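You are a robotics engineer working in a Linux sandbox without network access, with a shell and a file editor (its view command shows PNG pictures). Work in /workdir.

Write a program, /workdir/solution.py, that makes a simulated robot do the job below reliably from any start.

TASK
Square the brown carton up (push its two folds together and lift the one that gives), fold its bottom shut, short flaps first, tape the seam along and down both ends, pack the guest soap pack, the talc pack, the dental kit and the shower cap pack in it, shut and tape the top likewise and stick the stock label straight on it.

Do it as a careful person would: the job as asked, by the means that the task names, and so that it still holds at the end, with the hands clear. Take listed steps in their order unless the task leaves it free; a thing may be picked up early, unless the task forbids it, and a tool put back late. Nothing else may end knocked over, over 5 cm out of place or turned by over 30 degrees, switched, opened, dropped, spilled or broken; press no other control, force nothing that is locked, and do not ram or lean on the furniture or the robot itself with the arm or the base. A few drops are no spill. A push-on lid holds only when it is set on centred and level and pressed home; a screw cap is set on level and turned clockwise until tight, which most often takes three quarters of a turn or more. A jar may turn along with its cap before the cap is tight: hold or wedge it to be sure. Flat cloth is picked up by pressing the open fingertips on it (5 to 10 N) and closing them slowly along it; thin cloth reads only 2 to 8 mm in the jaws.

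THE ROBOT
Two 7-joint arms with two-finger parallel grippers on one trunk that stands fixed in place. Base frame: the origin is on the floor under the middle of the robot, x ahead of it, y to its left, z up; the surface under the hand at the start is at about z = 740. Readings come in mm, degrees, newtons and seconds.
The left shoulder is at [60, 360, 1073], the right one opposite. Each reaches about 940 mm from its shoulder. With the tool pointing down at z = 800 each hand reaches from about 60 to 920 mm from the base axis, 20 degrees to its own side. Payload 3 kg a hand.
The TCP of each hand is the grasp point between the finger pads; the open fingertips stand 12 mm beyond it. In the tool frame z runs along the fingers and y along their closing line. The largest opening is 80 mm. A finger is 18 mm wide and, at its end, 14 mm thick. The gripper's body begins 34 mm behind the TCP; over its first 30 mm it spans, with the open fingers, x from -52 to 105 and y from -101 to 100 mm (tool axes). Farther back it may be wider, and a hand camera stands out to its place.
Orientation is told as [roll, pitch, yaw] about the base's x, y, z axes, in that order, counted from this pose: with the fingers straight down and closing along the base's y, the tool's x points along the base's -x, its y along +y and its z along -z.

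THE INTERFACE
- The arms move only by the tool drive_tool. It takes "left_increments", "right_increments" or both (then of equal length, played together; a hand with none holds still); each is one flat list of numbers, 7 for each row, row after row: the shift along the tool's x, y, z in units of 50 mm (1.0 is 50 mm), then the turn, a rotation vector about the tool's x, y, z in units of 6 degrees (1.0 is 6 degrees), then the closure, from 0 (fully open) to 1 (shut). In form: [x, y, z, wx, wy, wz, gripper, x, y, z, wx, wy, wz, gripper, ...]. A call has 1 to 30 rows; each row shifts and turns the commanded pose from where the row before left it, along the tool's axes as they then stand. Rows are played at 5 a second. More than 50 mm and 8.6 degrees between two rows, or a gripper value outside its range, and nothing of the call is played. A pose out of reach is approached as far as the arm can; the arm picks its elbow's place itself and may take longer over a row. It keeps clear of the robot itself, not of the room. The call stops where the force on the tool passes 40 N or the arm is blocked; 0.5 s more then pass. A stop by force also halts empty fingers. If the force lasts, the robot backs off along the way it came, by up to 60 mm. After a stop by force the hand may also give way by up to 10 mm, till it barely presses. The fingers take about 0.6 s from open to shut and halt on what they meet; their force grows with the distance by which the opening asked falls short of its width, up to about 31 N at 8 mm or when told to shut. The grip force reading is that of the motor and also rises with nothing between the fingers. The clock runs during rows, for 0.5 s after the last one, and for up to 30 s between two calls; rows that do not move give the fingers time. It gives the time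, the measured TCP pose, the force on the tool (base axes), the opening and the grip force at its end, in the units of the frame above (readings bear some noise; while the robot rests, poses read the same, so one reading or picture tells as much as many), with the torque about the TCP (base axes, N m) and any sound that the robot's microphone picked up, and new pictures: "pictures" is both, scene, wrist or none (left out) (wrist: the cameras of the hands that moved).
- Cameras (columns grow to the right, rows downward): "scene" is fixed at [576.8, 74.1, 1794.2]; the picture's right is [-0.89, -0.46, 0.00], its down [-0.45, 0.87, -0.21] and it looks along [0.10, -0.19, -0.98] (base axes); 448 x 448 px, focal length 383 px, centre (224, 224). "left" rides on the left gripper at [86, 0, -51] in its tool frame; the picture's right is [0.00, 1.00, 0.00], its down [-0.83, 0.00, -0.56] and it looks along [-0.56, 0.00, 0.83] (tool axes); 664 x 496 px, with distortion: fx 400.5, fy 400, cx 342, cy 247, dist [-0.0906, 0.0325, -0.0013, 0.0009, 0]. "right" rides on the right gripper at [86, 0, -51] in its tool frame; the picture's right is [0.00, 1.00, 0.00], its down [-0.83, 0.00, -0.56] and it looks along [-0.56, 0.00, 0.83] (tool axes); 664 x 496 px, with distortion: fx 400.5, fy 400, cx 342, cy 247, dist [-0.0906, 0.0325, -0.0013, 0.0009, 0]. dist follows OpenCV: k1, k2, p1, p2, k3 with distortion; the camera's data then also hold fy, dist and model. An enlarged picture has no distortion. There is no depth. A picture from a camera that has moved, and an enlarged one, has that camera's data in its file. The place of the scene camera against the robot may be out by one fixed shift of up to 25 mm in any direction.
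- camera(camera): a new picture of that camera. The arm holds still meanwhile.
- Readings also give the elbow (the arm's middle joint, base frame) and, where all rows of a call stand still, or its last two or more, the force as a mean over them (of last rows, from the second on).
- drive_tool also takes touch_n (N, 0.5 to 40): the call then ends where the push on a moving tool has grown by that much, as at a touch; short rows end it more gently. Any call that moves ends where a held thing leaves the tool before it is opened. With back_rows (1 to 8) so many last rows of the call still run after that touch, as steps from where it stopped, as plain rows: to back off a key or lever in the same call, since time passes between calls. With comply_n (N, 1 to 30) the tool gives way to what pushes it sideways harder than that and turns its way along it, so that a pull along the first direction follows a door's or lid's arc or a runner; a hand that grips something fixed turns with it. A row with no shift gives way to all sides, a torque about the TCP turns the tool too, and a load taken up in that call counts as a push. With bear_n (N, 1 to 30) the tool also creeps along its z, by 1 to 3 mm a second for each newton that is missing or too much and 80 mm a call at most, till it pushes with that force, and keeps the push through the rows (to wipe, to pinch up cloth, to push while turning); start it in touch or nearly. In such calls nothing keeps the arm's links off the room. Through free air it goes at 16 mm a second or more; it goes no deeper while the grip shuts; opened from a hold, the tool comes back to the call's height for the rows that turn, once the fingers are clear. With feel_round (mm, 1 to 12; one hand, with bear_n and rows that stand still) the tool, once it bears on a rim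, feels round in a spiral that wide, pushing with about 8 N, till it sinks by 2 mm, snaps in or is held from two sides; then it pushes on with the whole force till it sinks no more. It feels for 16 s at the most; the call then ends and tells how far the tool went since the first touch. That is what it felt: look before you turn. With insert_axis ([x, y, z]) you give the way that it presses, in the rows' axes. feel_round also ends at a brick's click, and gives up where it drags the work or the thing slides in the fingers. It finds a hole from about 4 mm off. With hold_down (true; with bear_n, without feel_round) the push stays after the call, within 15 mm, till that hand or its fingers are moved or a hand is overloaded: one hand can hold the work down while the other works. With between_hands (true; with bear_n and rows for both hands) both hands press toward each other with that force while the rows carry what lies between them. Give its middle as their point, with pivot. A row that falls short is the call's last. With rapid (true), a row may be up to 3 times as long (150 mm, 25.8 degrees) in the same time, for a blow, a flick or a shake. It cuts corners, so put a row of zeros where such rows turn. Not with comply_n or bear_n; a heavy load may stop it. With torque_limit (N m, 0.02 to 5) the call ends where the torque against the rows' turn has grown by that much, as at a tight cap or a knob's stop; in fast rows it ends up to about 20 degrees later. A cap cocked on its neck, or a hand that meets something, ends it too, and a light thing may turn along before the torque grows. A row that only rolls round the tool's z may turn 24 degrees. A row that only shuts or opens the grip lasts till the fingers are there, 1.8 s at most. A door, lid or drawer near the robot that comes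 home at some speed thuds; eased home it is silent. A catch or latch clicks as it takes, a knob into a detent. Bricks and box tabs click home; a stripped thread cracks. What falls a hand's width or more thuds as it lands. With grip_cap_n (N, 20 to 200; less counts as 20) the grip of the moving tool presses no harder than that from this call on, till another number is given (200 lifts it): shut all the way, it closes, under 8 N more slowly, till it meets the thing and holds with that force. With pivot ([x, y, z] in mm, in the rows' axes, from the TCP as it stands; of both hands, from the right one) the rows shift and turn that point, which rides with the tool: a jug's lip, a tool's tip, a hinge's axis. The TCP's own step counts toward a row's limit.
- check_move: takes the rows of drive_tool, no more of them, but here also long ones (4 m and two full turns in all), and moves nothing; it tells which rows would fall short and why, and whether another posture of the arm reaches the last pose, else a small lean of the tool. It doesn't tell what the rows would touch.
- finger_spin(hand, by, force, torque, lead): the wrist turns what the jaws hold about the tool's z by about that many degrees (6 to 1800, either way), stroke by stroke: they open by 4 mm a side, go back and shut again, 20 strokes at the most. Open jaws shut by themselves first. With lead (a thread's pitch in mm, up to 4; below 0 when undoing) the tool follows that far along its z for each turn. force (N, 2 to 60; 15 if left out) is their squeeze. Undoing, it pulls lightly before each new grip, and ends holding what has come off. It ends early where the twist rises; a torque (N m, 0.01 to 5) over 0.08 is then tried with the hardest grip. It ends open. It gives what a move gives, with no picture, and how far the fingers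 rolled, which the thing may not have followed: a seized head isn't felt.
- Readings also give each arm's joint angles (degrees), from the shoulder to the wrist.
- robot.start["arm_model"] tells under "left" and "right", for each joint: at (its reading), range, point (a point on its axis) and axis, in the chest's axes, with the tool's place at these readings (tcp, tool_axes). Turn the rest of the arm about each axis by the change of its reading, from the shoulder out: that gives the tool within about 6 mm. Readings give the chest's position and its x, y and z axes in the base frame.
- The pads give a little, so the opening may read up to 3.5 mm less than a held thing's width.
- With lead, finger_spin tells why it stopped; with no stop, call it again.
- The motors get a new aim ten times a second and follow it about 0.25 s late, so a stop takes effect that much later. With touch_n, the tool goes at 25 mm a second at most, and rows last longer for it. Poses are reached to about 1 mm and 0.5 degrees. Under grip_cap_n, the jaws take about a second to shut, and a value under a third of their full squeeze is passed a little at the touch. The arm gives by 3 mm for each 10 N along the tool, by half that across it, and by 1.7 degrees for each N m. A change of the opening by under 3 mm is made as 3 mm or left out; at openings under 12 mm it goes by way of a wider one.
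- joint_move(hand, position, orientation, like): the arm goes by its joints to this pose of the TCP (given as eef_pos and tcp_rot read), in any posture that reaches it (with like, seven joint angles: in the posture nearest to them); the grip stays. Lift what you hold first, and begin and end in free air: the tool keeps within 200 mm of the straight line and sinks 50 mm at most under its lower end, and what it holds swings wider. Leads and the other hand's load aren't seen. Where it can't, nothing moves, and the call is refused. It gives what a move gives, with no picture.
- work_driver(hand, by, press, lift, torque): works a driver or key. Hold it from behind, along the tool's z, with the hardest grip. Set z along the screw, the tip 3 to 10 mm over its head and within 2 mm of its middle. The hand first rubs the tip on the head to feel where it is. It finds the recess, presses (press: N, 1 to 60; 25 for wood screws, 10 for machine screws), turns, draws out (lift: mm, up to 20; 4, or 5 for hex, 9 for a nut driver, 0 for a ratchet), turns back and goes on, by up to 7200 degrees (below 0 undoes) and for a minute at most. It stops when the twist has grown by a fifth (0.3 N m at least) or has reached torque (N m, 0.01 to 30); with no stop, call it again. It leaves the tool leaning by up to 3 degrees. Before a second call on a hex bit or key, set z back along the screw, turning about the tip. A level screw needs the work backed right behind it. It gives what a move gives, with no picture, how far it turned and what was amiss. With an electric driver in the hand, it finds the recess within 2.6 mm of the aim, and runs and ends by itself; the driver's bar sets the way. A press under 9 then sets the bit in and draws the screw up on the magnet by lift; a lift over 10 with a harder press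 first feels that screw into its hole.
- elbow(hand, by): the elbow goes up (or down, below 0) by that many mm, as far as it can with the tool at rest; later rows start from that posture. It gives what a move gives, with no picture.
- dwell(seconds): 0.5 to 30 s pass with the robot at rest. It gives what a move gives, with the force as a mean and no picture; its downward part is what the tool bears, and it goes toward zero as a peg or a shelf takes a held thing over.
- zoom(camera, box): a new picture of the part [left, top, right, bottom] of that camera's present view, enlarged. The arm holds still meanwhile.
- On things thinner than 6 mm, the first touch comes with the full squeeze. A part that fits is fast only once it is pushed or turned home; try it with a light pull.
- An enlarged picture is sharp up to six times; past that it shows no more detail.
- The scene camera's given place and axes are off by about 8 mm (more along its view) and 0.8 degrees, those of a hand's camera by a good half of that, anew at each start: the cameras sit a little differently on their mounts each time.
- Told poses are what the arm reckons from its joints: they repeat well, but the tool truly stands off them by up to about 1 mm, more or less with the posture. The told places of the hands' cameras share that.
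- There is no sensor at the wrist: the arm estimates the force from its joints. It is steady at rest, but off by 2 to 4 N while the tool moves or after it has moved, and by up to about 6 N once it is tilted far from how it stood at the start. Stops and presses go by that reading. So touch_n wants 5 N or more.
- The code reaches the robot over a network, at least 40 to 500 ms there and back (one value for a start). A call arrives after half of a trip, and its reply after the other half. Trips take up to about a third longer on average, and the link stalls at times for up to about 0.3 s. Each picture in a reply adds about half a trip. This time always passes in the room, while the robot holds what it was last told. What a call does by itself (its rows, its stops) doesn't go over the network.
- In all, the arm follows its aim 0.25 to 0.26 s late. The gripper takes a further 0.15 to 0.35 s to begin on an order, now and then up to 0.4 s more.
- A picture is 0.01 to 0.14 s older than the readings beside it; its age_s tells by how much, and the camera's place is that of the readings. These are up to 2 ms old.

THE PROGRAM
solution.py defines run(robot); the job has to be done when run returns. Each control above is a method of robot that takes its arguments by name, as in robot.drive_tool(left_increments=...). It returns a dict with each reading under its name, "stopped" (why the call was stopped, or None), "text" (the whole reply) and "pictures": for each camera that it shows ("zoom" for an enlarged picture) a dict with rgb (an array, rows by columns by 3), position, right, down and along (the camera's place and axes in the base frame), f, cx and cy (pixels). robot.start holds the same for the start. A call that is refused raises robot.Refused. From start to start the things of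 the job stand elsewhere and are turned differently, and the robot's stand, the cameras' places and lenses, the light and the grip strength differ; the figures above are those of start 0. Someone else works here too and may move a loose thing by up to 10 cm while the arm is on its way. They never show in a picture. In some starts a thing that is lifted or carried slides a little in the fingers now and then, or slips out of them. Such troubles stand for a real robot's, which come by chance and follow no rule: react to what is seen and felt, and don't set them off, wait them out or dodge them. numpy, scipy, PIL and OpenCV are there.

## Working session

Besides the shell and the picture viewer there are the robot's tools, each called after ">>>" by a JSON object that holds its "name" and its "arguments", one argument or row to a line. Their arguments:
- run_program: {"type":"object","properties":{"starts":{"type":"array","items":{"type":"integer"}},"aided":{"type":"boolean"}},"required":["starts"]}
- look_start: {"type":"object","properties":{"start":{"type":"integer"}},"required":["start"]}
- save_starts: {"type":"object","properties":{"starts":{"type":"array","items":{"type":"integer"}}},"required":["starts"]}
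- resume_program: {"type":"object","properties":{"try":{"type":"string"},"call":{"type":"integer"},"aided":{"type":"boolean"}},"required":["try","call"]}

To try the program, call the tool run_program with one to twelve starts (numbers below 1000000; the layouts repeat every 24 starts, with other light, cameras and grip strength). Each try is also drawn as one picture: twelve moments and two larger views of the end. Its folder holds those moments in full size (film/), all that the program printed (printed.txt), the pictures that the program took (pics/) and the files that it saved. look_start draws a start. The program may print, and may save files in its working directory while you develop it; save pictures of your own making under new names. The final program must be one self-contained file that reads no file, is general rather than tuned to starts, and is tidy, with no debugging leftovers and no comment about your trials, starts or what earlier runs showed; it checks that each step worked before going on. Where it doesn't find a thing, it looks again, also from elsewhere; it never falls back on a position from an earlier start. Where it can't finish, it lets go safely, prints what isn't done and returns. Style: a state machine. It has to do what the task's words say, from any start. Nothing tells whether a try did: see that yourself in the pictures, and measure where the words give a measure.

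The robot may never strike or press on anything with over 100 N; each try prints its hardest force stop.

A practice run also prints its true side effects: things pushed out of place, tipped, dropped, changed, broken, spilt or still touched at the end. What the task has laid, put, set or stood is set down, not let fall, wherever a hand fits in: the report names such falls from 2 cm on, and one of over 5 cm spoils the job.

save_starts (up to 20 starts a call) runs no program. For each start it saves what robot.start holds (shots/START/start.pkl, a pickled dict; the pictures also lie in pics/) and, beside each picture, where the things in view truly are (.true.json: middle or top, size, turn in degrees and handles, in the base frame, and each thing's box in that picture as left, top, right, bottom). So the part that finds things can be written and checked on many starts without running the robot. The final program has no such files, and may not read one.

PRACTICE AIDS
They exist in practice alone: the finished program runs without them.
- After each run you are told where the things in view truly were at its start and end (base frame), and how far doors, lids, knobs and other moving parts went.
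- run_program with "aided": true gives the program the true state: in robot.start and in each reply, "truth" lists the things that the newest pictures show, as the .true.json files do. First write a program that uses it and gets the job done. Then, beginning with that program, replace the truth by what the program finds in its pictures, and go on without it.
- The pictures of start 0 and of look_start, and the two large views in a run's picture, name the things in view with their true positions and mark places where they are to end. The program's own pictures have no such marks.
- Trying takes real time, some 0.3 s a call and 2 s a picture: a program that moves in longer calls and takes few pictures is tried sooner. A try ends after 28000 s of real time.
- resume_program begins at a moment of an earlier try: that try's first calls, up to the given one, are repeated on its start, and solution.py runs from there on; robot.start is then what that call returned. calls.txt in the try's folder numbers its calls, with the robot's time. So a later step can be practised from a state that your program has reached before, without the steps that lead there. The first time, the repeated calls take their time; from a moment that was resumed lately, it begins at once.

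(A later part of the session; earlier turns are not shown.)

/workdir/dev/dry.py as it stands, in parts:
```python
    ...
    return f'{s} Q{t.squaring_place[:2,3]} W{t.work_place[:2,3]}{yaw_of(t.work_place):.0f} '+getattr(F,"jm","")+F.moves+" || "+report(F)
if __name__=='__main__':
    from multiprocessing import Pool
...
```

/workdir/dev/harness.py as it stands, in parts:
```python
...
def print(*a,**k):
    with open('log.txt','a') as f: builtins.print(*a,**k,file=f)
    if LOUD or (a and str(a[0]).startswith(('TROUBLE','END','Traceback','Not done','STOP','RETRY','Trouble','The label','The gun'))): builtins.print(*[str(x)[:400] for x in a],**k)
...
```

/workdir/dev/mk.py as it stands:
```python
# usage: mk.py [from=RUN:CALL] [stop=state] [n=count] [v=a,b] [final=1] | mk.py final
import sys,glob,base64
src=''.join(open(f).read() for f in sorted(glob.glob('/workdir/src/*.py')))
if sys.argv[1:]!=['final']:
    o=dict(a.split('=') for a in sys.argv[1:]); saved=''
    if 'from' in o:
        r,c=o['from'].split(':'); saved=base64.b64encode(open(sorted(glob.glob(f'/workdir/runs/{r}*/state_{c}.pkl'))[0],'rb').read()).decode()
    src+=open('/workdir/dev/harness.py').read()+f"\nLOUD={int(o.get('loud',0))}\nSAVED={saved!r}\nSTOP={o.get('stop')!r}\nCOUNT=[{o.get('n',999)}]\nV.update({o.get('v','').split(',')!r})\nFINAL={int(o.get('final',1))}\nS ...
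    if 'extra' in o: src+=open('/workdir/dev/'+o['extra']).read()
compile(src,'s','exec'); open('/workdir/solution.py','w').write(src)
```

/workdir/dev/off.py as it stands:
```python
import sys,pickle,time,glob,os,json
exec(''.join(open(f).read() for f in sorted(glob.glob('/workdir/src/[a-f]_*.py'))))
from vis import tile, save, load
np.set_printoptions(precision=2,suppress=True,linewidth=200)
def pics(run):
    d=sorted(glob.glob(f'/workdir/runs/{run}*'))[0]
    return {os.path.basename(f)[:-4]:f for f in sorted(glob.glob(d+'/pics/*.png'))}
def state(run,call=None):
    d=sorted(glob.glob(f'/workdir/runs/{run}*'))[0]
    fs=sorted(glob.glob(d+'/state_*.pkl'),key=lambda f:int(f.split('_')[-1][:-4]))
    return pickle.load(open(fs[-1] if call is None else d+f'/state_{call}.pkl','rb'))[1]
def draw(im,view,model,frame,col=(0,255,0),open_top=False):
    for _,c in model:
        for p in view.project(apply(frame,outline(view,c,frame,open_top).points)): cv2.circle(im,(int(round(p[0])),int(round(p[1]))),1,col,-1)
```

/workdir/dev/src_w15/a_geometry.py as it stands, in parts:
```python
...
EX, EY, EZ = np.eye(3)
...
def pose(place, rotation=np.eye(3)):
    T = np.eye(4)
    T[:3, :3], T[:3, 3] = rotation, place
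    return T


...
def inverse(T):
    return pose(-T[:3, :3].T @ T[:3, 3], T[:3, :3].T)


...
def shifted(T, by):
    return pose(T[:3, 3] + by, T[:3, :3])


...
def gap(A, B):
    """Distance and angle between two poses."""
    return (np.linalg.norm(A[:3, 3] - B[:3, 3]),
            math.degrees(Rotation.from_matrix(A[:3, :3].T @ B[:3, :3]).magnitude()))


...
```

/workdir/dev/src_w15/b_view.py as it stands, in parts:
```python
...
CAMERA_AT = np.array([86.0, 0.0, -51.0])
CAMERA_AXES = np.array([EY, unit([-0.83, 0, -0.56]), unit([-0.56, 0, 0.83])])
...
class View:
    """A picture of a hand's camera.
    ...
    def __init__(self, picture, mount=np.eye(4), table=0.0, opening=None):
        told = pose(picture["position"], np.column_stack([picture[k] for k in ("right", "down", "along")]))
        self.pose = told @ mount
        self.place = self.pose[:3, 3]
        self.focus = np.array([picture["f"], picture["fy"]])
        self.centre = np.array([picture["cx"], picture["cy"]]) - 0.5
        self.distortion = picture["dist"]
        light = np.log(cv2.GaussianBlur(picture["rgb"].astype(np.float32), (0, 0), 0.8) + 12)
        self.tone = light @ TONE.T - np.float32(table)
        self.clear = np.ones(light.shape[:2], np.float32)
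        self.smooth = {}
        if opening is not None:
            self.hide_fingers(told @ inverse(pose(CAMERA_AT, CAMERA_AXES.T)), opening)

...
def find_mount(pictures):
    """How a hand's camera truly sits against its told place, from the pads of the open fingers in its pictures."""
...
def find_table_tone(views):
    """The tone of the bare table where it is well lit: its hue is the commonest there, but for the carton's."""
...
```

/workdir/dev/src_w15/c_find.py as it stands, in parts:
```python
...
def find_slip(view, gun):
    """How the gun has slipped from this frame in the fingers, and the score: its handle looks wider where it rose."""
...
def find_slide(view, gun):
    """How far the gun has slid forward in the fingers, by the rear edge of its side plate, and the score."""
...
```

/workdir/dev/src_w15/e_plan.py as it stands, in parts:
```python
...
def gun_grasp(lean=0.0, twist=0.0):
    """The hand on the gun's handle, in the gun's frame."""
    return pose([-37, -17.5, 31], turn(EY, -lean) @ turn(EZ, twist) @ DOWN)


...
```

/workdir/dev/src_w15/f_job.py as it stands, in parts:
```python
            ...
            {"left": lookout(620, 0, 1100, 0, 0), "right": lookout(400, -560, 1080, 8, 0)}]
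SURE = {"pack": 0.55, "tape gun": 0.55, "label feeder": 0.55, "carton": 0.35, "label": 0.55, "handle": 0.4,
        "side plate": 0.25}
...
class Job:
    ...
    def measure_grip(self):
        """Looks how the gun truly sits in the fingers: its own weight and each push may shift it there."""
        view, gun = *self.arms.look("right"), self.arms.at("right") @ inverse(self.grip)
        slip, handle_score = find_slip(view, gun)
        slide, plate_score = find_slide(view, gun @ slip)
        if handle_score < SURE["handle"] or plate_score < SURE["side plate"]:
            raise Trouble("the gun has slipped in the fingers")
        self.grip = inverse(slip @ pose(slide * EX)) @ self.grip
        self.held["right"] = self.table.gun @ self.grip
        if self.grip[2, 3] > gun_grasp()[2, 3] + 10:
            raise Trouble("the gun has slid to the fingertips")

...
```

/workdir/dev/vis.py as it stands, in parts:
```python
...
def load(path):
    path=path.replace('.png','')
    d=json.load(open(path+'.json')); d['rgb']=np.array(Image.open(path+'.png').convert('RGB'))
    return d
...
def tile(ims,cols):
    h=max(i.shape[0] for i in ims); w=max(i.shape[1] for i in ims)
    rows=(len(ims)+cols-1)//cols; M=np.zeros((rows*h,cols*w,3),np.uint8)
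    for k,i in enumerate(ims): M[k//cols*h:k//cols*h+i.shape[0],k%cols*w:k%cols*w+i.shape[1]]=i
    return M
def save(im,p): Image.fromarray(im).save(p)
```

View /workdir/dev/m2.png

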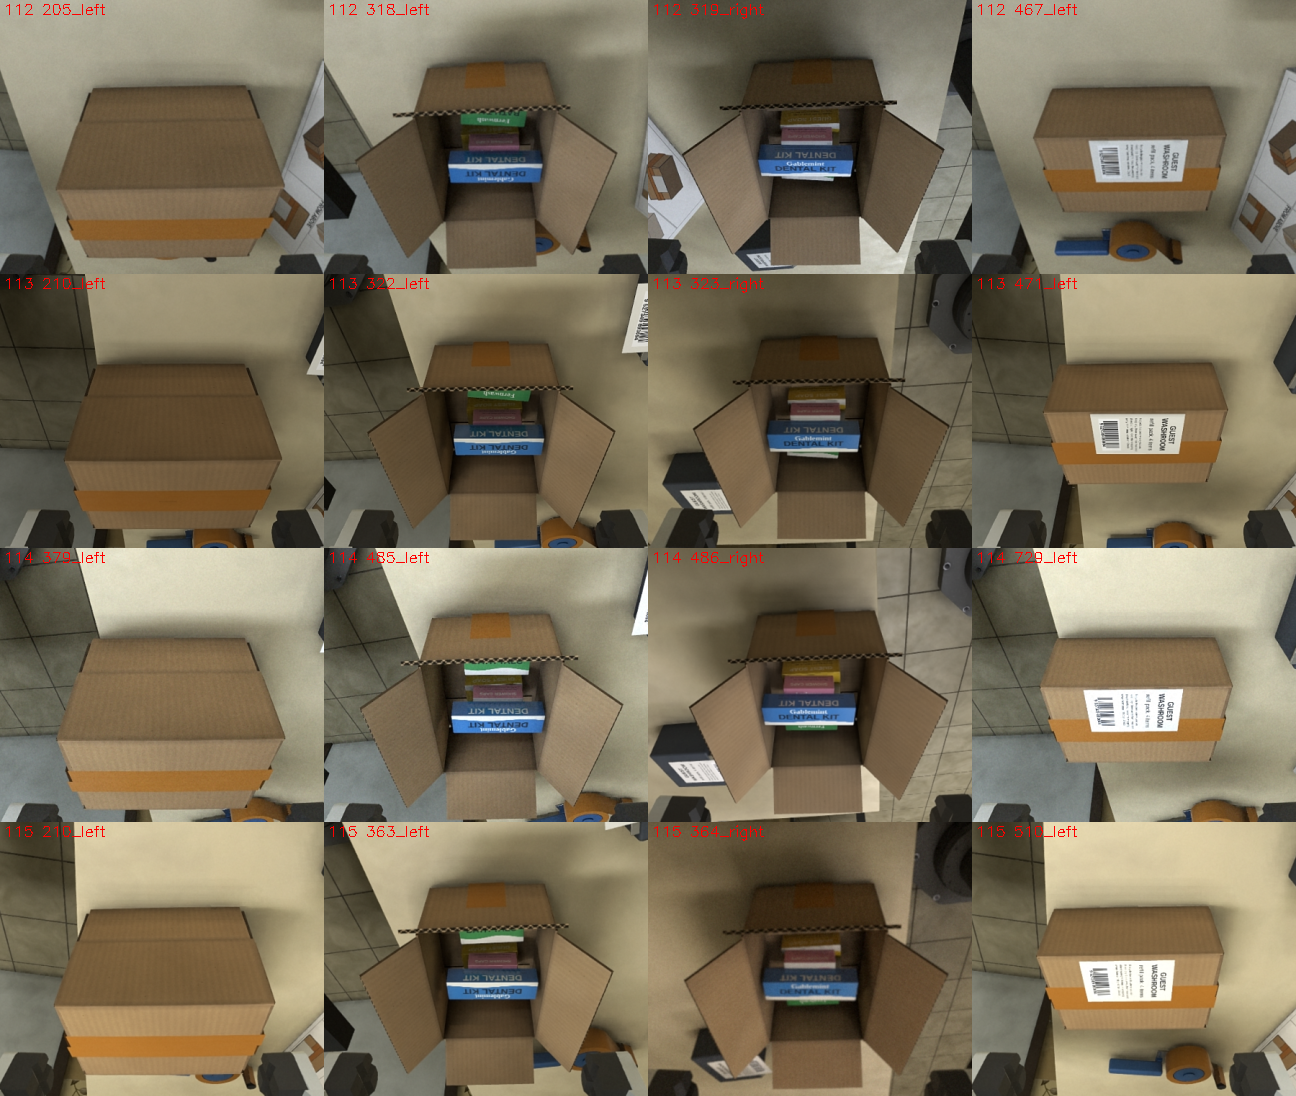

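View /workdir/dev/m3.png

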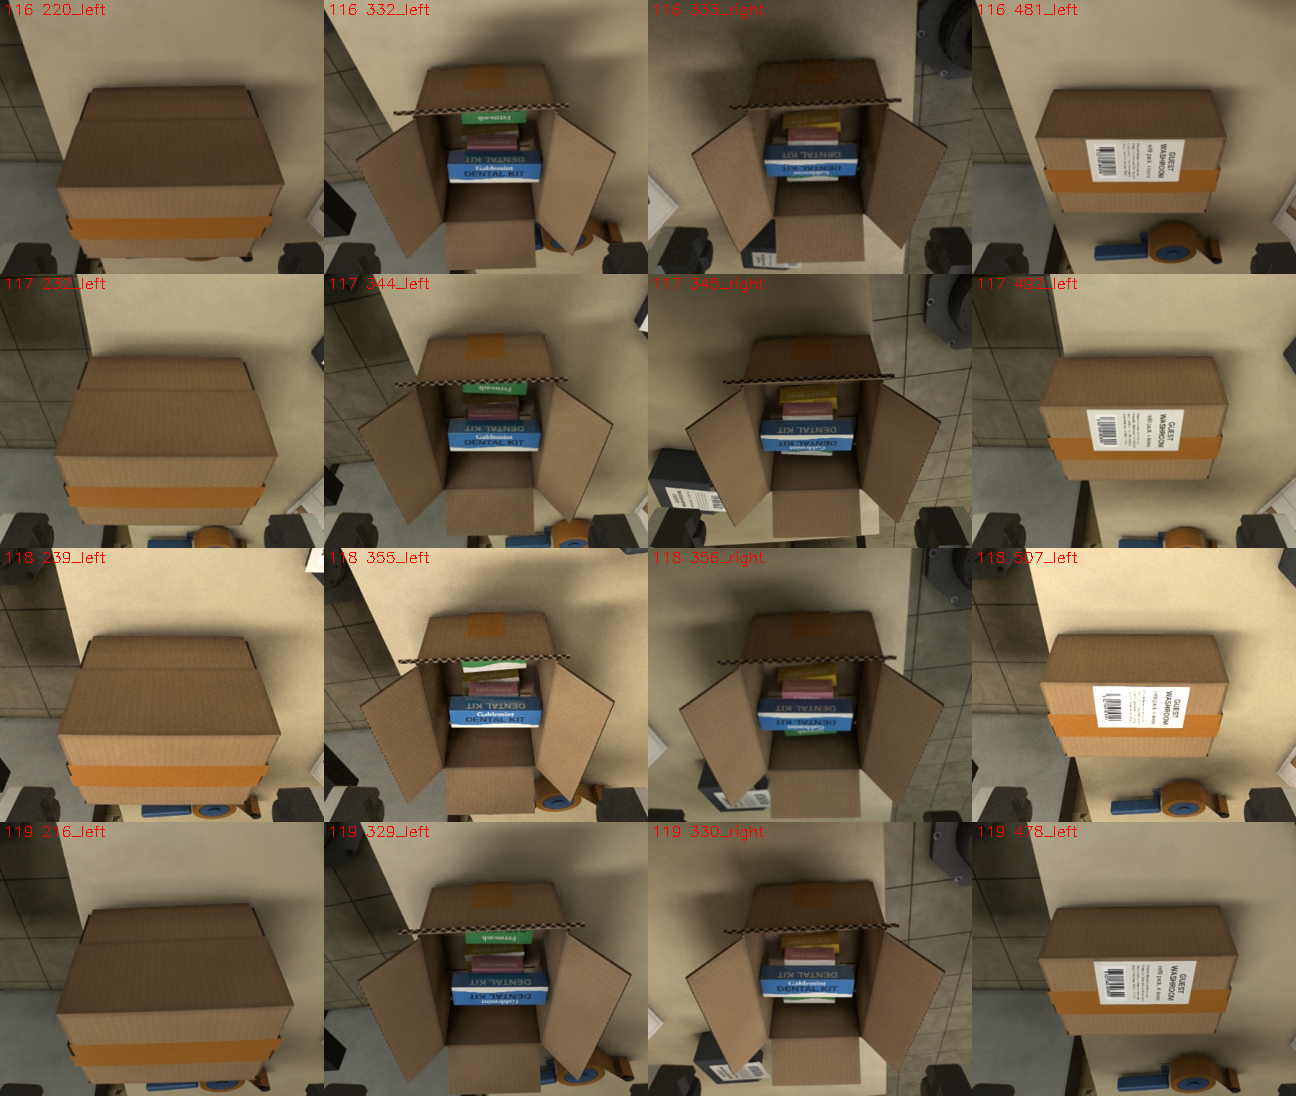

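View /workdir/dev/m1.png

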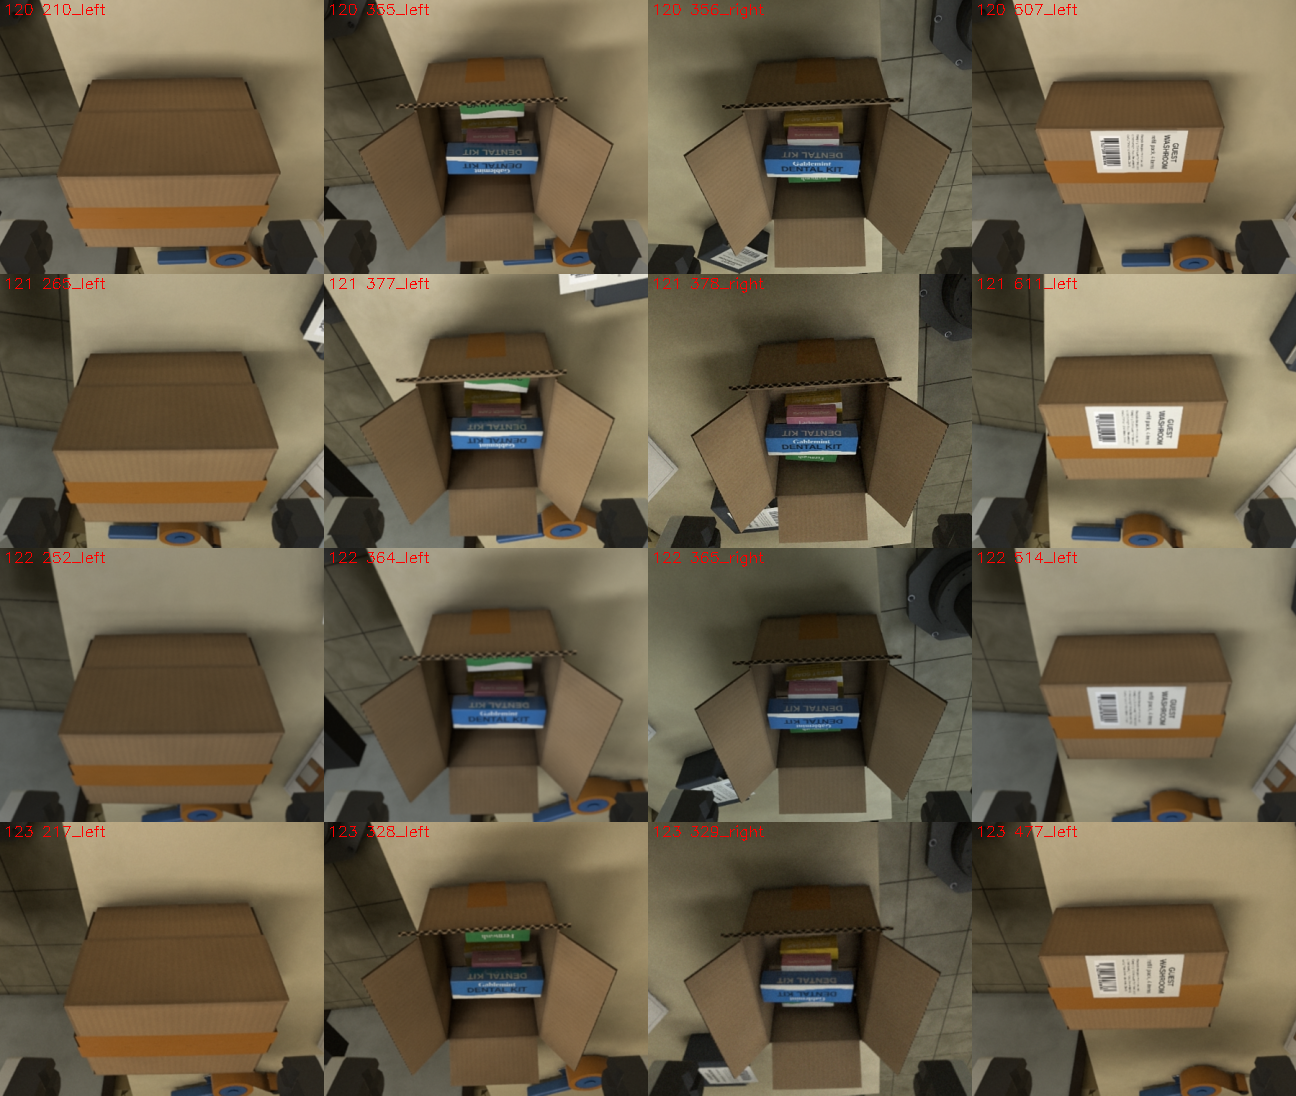

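```bash
cd /workdir/dev; cat > tg.py <<'EOF'
# grip measurements of clean runs, recomputed from the pictures
from off import *
import re
def gripshots(d):
    fs=sorted(glob.glob(d+'/pics/*.png'),key=lambda f:int(os.path.basename(f).split('_')[0]))
    R=[f for f in fs if 'right' in f and not os.path.basename(f).startswith('000')]
    first=[load(f) for f in R[:2]]; mount=find_mount(first)
    tone=find_table_tone([View(p,mount,0.0,80) for p in first])
    out=[]
    for f in R[2:]:
        j=json.load(open(f[:-4]+'.json')); told=pose(j['position'],np.column_stack([j[k] for k in('right','down','along')]))
        tool=told@inverse(pose(CAMERA_AT,CAMERA_AXES.T))
        if abs(tool[2,2])<0.5: out.append((f,tool,mount,tone))
    return out
if __name__=='__main__':
  ims=[]
  for d in sys.argv[1:]:
    line=d
    for f,tool,mount,tone in gripshots('/workdir/runs/'+d):
        v=View(load(f),mount,tone,22); gun=tool@inverse(shifted(gun_grasp(),9.5*EX))
        slip,s=find_slip(v,gun); sl,ps=find_slide(v,gun@slip)
        line+=f' | {os.path.basename(f)[:3]} h{s:.2f} p{ps:.2f}'
        if s<.4 or ps<.3: 
            im=np.ascontiguousarray(load(f)['rgb']); cv2.putText(im,os.path.basename(f),(3,14),0,.5,(255,0,0),1); ims.append(cv2.resize(im,None,fx=.6,fy=.6,interpolation=cv2.INTER_AREA))
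    print(line)
  if ims: save(tile(ims[:6],3),'/workdir/dev/m1.png')
EOF
python3 tg.py 096_start114 096_start121 096_start112 096_start113 096_start115 096_start116 096_start117 096_start118 096_start119 096_start120 096_start122 096_start123
```

```text
096_start114 | 171 h0.08 p0.20 | 225 h0.11 p0.37 | 279 h0.09 p0.42 | 331 h0.58 p0.74 | 342 h0.66 p0.86 | 357 h0.75 p0.87 | 369 h0.66 p0.67 | 537 h0.09 p0.47 | 587 h0.50 p0.08 | 638 h0.50 p0.84 | 649 h0.64 p0.93 | 663 h0.71 p0.92 | 675 h0.61 p0.42
096_start121 | 157 h0.75 p0.39 | 211 h0.66 p0.90 | 227 h0.74 p0.98 | 243 h0.80 p0.99 | 256 h0.70 p0.61 | 516 h0.62 p0.96 | 529 h0.68 p0.98 | 544 h0.83 p0.99 | 556 h0.69 p0.48
096_start112 | 155 h0.61 p0.90 | 166 h0.64 p0.95 | 180 h0.72 p0.96 | 195 h0.66 p0.96 | 372 h0.60 p0.90 | 381 h0.63 p0.94 | 396 h0.70 p0.97 | 412 h0.71 p0.95
096_start113 | 159 h0.65 p0.83 | 170 h0.79 p0.93 | 184 h0.90 p0.99 | 200 h0.84 p0.98 | 376 h0.69 p0.89 | 387 h0.76 p0.95 | 402 h0.86 p0.99 | 416 h0.80 p0.97
096_start115 | 160 h0.57 p0.94 | 172 h0.62 p0.98 | 187 h0.78 p0.99 | 201 h0.70 p0.99 | 417 h0.57 p0.94 | 426 h0.63 p0.97 | 440 h0.78 p0.99 | 455 h0.73 p0.98
096_start116 | 169 h0.70 p0.90 | 180 h0.75 p0.95 | 196 h0.87 p0.98 | 210 h0.79 p0.99 | 386 h0.69 p0.87 | 395 h0.74 p0.95 | 410 h0.86 p0.99 | 425 h0.74 p0.99
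096_start117 | 183 h0.71 p0.85 | 192 h0.76 p0.93 | 207 h0.89 p0.99 | 223 h0.80 p0.97 | 400 h0.70 p0.88 | 411 h0.73 p0.96 | 427 h0.87 p0.99 | 440 h0.84 p0.98
096_start118 | 184 h0.65 p0.94 | 198 h0.75 p0.98 | 214 h0.75 p1.00 | 230 h0.76 p0.79 | 409 h0.60 p0.95 | 424 h0.69 p0.99 | 438 h0.68 p0.99 | 451 h0.61 p0.51
096_start119 | 161 h0.68 p0.90 | 175 h0.76 p0.98 | 192 h0.81 p0.99 | 207 h0.80 p0.99 | 383 h0.62 p0.91 | 395 h0.72 p0.97 | 411 h0.79 p0.99 | 424 h0.71 p0.99
096_start120 | 160 h0.63 p0.83 | 170 h0.70 p0.97 | 185 h0.76 p0.99 | 201 h0.64 p0.79 | 410 h0.62 p0.86 | 426 h0.67 p0.96 | 441 h0.70 p0.99 | 453 h0.58 p0.37
096_start122 | 201 h0.70 p0.91 | 214 h0.77 p0.95 | 229 h0.85 p0.97 | 243 h0.79 p0.98 | 418 h0.65 p0.95 | 427 h0.75 p0.94 | 442 h0.78 p0.98 | 458 h0.78 p0.98
096_start123 | 163 h0.66 p0.87 | 175 h0.73 p0.97 | 191 h0.82 p0.99 | 207 h0.80 p0.98 | 383 h0.63 p0.89 | 396 h0.68 p0.95 | 410 h0.79 p0.99 | 423 h0.82 p0.99
```

View /workdir/dev/m1.png

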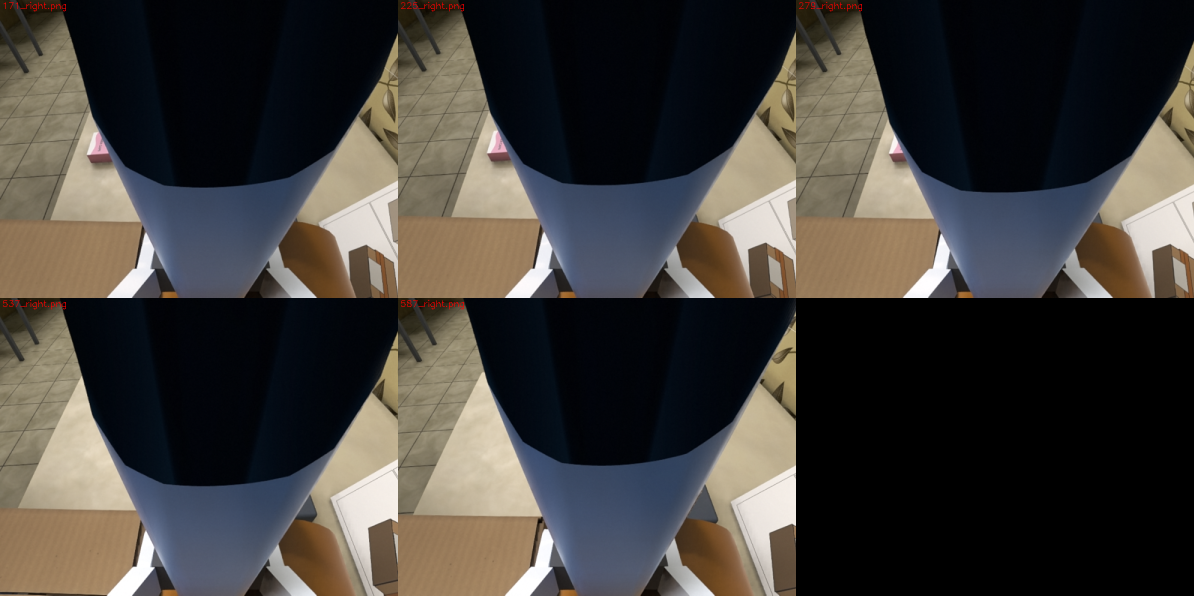

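```bash
cd /workdir; python3 dev/mk.py stop=flip
```

```text
(no output)
```

>>> {"name": "run_program", "arguments": {
  "starts": [114],
  "aided": true
}}

```text
start 114: the program ran to its end; ended at 878 s after 382 calls; force stops 0; side effects: none; picture: runs/097_start114/film.png
truly, at the start (base frame, mm): brown carton middle [724.0, -234.0, 742.0], turned -102.0 degrees; guest soap pack middle [649.0, -10.0, 756.0], turned -104.0 degrees; brown carton inside top [680.0, -225.0, 818.0], turned -102.0 degrees; talc pack middle [741.0, 210.0, 757.0], turned 88.0 degrees; dental kit middle [776.0, 35.0, 754.0], turned 141.0 degrees; shower cap pack middle [620.0, 119.0, 754.0], turned -102.0 degrees; stock label middle [903.0, -31.0, 815.0], turned -93.0 degrees; brown carton back bottom flap middle [606.0, -362.0, 751.0], turned to 0.0 degrees (shut 90.0, open 0.0); brown carton back wall middle [693.0, -381.0, 751.0], turned to 178.0 degrees (shut 90.0, open 0.0); brown carton front bottom flap middle [637.0, -216.0, 742.0], turned to 0.0 degrees (shut 90.0, open 0.0); brown carton left bottom flap middle [648.0, -182.0, 748.0], turned to 0.0 degrees (shut 90.0, open 0.0); brown carton back top flap middle [780.0, -399.0, 751.0], turned to 0.0 degrees (shut 90.0, open 0.0); brown carton left wall middle [731.0, -199.0, 748.0], turned to 2.0 degrees (shut 90.0, open 0.0); brown carton front top flap middle [811.0, -252.0, 742.0], turned to 0.0 degrees (shut 90.0, open 0.0); brown carton left top flap middle [814.0, -217.0, 748.0], turned to 0.0 degrees (shut 90.0, open 0.0); label feeder middle [929.0, -32.0, 777.0], turned -93.0 degrees
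truly, at the end (base frame, mm): brown carton middle [672.0, -73.0, 866.0], turned 173.0 degrees; guest soap pack middle [645.0, 321.0, 756.0], turned -150.0 degrees; brown carton inside top [663.0, -149.0, 911.0], turned 173.0 degrees; talc pack middle [741.0, 210.0, 757.0], turned 88.0 degrees; dental kit middle [861.0, 300.0, 754.0], turned -180.0 degrees; shower cap pack middle [643.0, 180.0, 754.0], turned -90.0 degrees; stock label middle [903.0, -31.0, 815.0], turned -93.0 degrees; brown carton front bottom flap middle [667.0, -111.0, 917.0], turned to 90.3 degrees (shut 90.0, open 0.0); brown carton back bottom flap middle [652.0, -186.0, 917.0], turned to 90.1 degrees (shut 90.0, open 0.0); brown carton back wall middle [647.0, -224.0, 866.0], turned to 92.5 degrees (shut 90.0, open 0.0); brown carton left bottom flap middle [733.0, -156.0, 913.0], turned to 90.0 degrees (shut 90.0, open 0.0); brown carton right bottom flap middle [586.0, -141.0, 913.0], turned to 90.0 degrees (shut 90.0, open 0.0); brown carton left wall middle [771.0, -162.0, 866.0], turned to 87.5 degrees (shut 90.0, open 0.0); brown carton right wall middle [549.0, -135.0, 866.0], turned to 87.5 degrees (shut 90.0, open 0.0); brown carton front top flap middle [672.0, -74.0, 778.0], turned to 1.6 degrees (shut 90.0, open 0.0); brown carton back top flap middle [647.0, -224.0, 778.0], turned to 0.5 degrees (shut 90.0, open 0.0)
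truly, parts that move: brown carton back bottom flap turns from 90 (shut) to 0 (open) degrees: 0 at the start, 0 to 90.3 on the way, 90.1 at the end; brown carton back wall turns from 90 (shut) to 0 (open) degrees: 178 at the start, 46.6 to 178 on the way, 92.5 at the end; brown carton front bottom flap turns from 90 (shut) to 0 (open) degrees: 0 at the start, 0 to 90.3 on the way, 90.3 at the end; brown carton left bottom flap turns from 90 (shut) to 0 (open) degrees: 0 at the start, 0 to 144 on the way, 90 at the end; brown carton back top flap turns from 90 (shut) to 0 (open) degrees: 0 at the start, -0.2 to 1.6 on the way, 0.5 at the end; brown carton left wall turns from 90 (shut) to 0 (open) degrees: 2 at the start, 2 to 133.4 on the way, 87.5 at the end; brown carton front top flap turns from 90 (shut) to 0 (open) degrees: 0 at the start, 0 to 1.7 on the way, 1.6 at the end; brown carton left top flap turns from 90 (shut) to 0 (open) degrees: 0 at the start, 0 to 0 on the way, 0 at the end
Trouble in tape: the gun has slipped in the fingers
Trouble in tape: the gun has slipped in the fingers
Trouble in tape: the gun has slipped in the fingers
Trouble in tape: the gun has slipped in the fingers
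STOP at flip 381
END 381 876.2
```

```bash
cd /workdir; python3 dev/mk.py final; uptime; F='s/  fits [0-9. ]*//g; s/ tal=.*//'; sed "$F" runs/097_start114/log.txt | grep "take_gun" | cut -c1-420; cd dev; python3 - <<'EOF'
import pickle,numpy as np
np.set_printoptions(precision=2,suppress=True,linewidth=200)
st,log=pickle.load(open('/workdir/runs/097_start114/log.pkl','rb'))
k=0
for i,(n,s,kk,kw,r) in enumerate(log):
    if s=='tape' and log[i-1][1]!='tape':
        k+=1
        if k in(1,2,5):
          for n,s,kk,kw,r in log[i-5:i+3]:
            if 'time_s' in r: print(n,s,len(kw.get('right_increments',[]))//7,r['right_eef_pos'],r['right_tcp_rot'],'o',r['right_opening'],'g',r['right_grip_force'],'F',r['right_contact_force'],'T',r['right_torque'])
          print()
EOF
```

```text
 10:11:10 up 18:13,  0 users,  load average: 0.04, 0.05, 0.05
[fold_long 107][take_gun 123]  gun [ 827. -654.] 24 s=0.83[tape 132] slip -0.4 roller [0.1 0.  4. ] s=0.55 slide 0.0/0.08 true c[ 1. -0. 30.] h[-93. -17.  30.]Trouble in tape: the gun has slipped in the fingers
[fold_long 156][take_gun 172]  gun [ 822. -655.] 24 s=0.83[tape 181] slip -0.3 roller [ 0.1 -0.   2.8] s=0.47 slide 0.0/0.09 true c[ 1. -0. 29.] h[-92. -17.  29.]Trouble in tape: the gun has slipped in the fingers
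[fold_long 205][take_gun 221]  gun [ 820. -656.] 23 s=0.83[tape 230] slip -0.3 roller [0.1 0.  3.8] s=0.57 slide 0.0/0.08 true c[ 2. -1. 30.] h[-92. -18.  30.]Trouble in tape: the gun has slipped in the fingers
[fold_long 254][take_gun 271]  gun [ 817. -658.] 23 s=0.83[tape 280] slip -0.1 roller [0.  0.  2.4] s=0.50 slide 0.0/0.08 true c[ 2.  0. 29.] h[-92. -18.  29.]Trouble in tape: the gun has slipped in the fingers
[fold_long 304][take_gun 320]  gun [ 813. -659.] 22 s=0.82[tape 329] slip 0.0 roller [0.  0.  1.6] s=0.63 slide -2.0/0.86 true c[ 2. -0. 28.] h[-92. -17.  28.] slip 0.1 roller [-0.   0.  -0.6] s=0.66 slide 1.5/0.91 true c[ 1. -0. 28.] h[-93. -17.  28.] slip 0.0 roller [-0.   0.   0.2] s=0.75 slide 0.0/0.87 true c[ 1.  1. 28.] h[-93. -17.  27.] cut_tape=52.000 slip -0.5 roller [0.1 0.  1.2] s=0.69 slide 1.0/0.70 true 
128 take_gun 5 [800.5, -685.1, 770.9] [-0.2, -12.8, 24.1] o 56.0 g 0.0 F [0.4, -1.5, 1.2] T [0.21, -0.07, 0.04]
129 take_gun 3 [799.9, -685.1, 771.6] [-0.1, -12.9, 24.1] o 21.8 g 29.1 F [-2.3, -1.7, 1.7] T [0.25, 0.28, 0.15]
130 take_gun 3 [800.4, -684.8, 771.3] [-0.1, -12.8, 24.1] o 26.9 g 0.2 F [-0.8, -1.7, -0.2] T [0.21, -0.11, 0.06]
131 take_gun 6 [813.2, -679.3, 771.1] [-0.1, -12.8, 24.2] o 26.9 g 0.2 F [-3.3, -1.2, 0.2] T [0.12, -0.29, 0.19]
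132 take_gun 3 [813.0, -679.3, 771.1] [-0.1, -12.8, 24.1] o 22.1 g 29.0 F [-2.7, -1.3, -0.2] T [0.2, -0.21, 0.17]
133 tape 30 [828.9, -420.1, 873.1] [2.4, 16.0, -90.9] o 21.8 g 29.6 F [-1.4, -1.4, -3.3] T [0.31, -0.05, -0.23]
134 tape 18 [839.6, -303.0, 1040.0] [1.4, 76.6, -93.5] o 21.8 g 29.5 F [-2.6, -2.7, -4.3] T [0.19, -0.23, -0.34]
135 tape 6 [846.0, -177.7, 1040.9] [-1.3, 77.1, -96.6] o 21.8 g 29.0 F [-2.2, -2.7, -4.7] T [0.21, -0.16, -0.22]

177 take_gun 5 [796.3, -684.8, 771.1] [0.3, -13.0, 23.6] o 56.0 g 0.1 F [-0.8, -1.2, 1.0] T [0.12, -0.04, 0.15]
178 take_gun 3 [795.9, -684.9, 771.6] [0.1, -13.0, 23.7] o 21.8 g 28.7 F [-0.6, -0.8, 1.6] T [0.06, 0.14, 0.03]
179 take_gun 3 [796.1, -684.8, 771.7] [0.1, -13.0, 23.7] o 26.9 g 0.0 F [-1.4, -0.5, 0.1] T [0.05, -0.21, 0.1]
180 take_gun 6 [809.3, -678.5, 771.2] [0.1, -13.0, 23.7] o 26.9 g 0.1 F [-2.2, -0.9, -0.2] T [-0.02, -0.22, 0.03]
181 take_gun 3 [809.6, -679.5, 771.7] [0.0, -13.0, 23.7] o 21.8 g 29.0 F [-1.5, -0.6, 0.6] T [0.0, -0.46, 0.03]
182 tape 30 [820.0, -416.4, 874.6] [2.3, 16.4, -91.2] o 21.8 g 28.6 F [-2.1, -0.8, -3.3] T [0.25, -0.25, -0.15]
183 tape 18 [831.9, -300.5, 1042.6] [0.0, 76.9, -95.4] o 21.8 g 28.6 F [-1.6, -2.3, -5.3] T [0.13, -0.16, -0.14]
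184 tape 6 [838.6, -175.4, 1041.3] [0.5, 77.2, -94.9] o 21.8 g 28.8 F [-1.0, -2.4, -3.5] T [0.12, -0.08, -0.12]

325 take_gun 5 [786.5, -689.6, 770.9] [-0.1, -8.2, 21.9] o 56.0 g 0.1 F [0.0, -0.6, 1.1] T [0.14, -0.1, 0.02]
326 take_gun 3 [786.0, -689.2, 771.4] [-0.1, -7.7, 22.0] o 21.8 g 28.8 F [1.1, -1.7, 1.3] T [0.28, 0.19, -0.11]
327 take_gun 3 [786.5, -689.6, 771.3] [-0.1, -7.9, 22.0] o 26.9 g 0.0 F [-0.9, -0.2, 0.7] T [0.09, -0.18, -0.07]
328 take_gun 6 [799.8, -683.5, 770.4] [0.0, -7.8, 22.0] o 26.9 g 0.8 F [-2.8, -1.2, -0.1] T [0.28, -0.3, -0.08]
329 take_gun 3 [799.6, -683.8, 771.2] [0.0, -7.9, 21.9] o 21.8 g 29.1 F [-2.5, -1.4, 0.5] T [0.11, -0.48, -0.12]
330 tape 30 [801.7, -417.1, 873.2] [2.2, 20.6, -93.1] o 21.8 g 29.0 F [-0.8, -1.5, -3.9] T [0.35, -0.08, -0.14]
331 tape 18 [817.3, -300.5, 1039.3] [0.4, 81.5, -97.1] o 21.8 g 28.9 F [-1.5, -2.4, -4.2] T [0.12, 0.02, -0.21]
332 tape 6 [829.0, -176.9, 1041.5] [-1.2, 82.2, -99.1] o 21.8 g 28.8 F [-1.7, -2.2, -4.4] T [0.17, -0.1, -0.08]
```

```bash
cd /workdir; python3 - <<'EOF'
def sub(f,a,b,n=1):
    s=open(f).read(); assert s.count(a)==n,(f,a,s.count(a)); open(f,'w').write(s.replace(a,b))
J='src/f_job.py'
sub(J,'''        if handle_score < SURE["handle"] or plate_score < SURE["side plate"]:
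''','''        plate_in_sight = gap(self.grip, gun_grasp())[1] < 6
        if handle_score < SURE["handle"] or (plate_in_sight and plate_score < SURE["side plate"]):
''')
sub(J,'"handle": 0.4,','"handle": 0.3,')
EOF
python3 dev/mk.py final; cd dev; python3 - <<'EOF'
import pickle,glob,numpy as np,re
for f in sorted(glob.glob('/workdir/runs/0[6-9]*/log.pkl')):
    try: st,log=pickle.load(open(f,'rb'))
    except Exception: continue
    for i,(n,s,k,kw,r) in enumerate(log):
        if s=='tape' and i and log[i-1][1]=='take_gun':
            p=log[i-1][4]['right_tcp_rot'][1]
            if abs(p)>6:
                j=i; h=''
                while j<len(log) and log[j][1]=='tape': h+=(log[j][4].get('heard') or '').replace('rip','r').replace('snap','S').replace(', ',''); j+=1
                print(f.split('/')[-2],n,'lean',round(p),'g',log[i][4]['right_grip_force'],h,'->',log[j][1] if j<len(log) else None)
EOF
grep -l "Trouble in set_walls" ../runs/09*/log.txt ../runs/08*/log.txt; cat ../runs/096_start122/calls.txt | sed -n '40,105p' | awk '{printf "%s:%s ",$1,substr($4,1,3)}'; ls ../runs/096_start122/pics/*.png | xargs -n1 basename | sed -n '8,24p' | tr '\n' ' '
```

```text
075_start18 132 lean -11 g 44.0 rrrrrrrrrrrS -> put_gun_back
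075_start18 318 lean -12 g 34.0  -> recover
080_start18 131 lean -13 g 43.7 rrrrrrrrrrrS -> check_gun
080_start18 324 lean -13 g 43.6 rrrrrrrrrrrrS -> check_gun
../runs/093_start39/log.txt
../runs/080_start10/log.txt
40:cam 41:cam 42:dri 43:dri 44:dri 45:dri 46:dri 47:dri 48:dri 49:dri 50:dri 51:dri 52:dri 53:dri 54:dri 55:dri 56:dri 57:dri 58:dri 59:dri 60:dri 61:dri 62:dri 63:dri 64:dri 65:dri 66:dri 67:cam 68:cam 69:dri 70:dri 71:dri 72:dri 73:dri 74:dri 75:dri 76:dri 77:dri 78:dri 79:dri 80:dri 81:dri 82:dri 83:dri 84:dri 85:dri 86:cam 87:cam 88:dri 89:dri 90:dri 91:dri 92:dri 93:dri 94:dri 95:dri 96:dri 97:dri 98:dwe 99:dri 100:dri 101:dri 102:cam 103:cam 104:joi 105:dri 010_left.png 023_left.png 036_left.png 037_right.png 051_left.png 052_right.png 087_left.png 088_right.png 111_left.png 112_right.png 130_left.png 131_right.png 144_left.png 145_right.png 155_left.png 156_right.png 167_left.png Traceback (most recent call last):
  File "<stdin>", line 7, in <module>
KeyError: 'right_tcp_rot'
```

```bash
cd /workdir; python3 dev/mk.py final; wc solution.py; diff solution.py dev/final_a.py; python3 -c "import ast;ast.parse(open('/workdir/solution.py').read())"
```

```text
 1873 11044 93165 solution.py
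920c920
< SURE = {"pack": 0.55, "tape gun": 0.55, "label feeder": 0.55, "carton": 0.35, "label": 0.55, "handle": 0.3,
---
> SURE = {"pack": 0.55, "tape gun": 0.55, "label feeder": 0.55, "carton": 0.35, "label": 0.55, "handle": 0.4,
1611,1612c1611
<         plate_in_sight = gap(self.grip, gun_grasp())[1] < 6
<         if handle_score < SURE["handle"] or (plate_in_sight and plate_score < SURE["side plate"]):
---
>         if handle_score < SURE["handle"] or plate_score < SURE["side plate"]:
```

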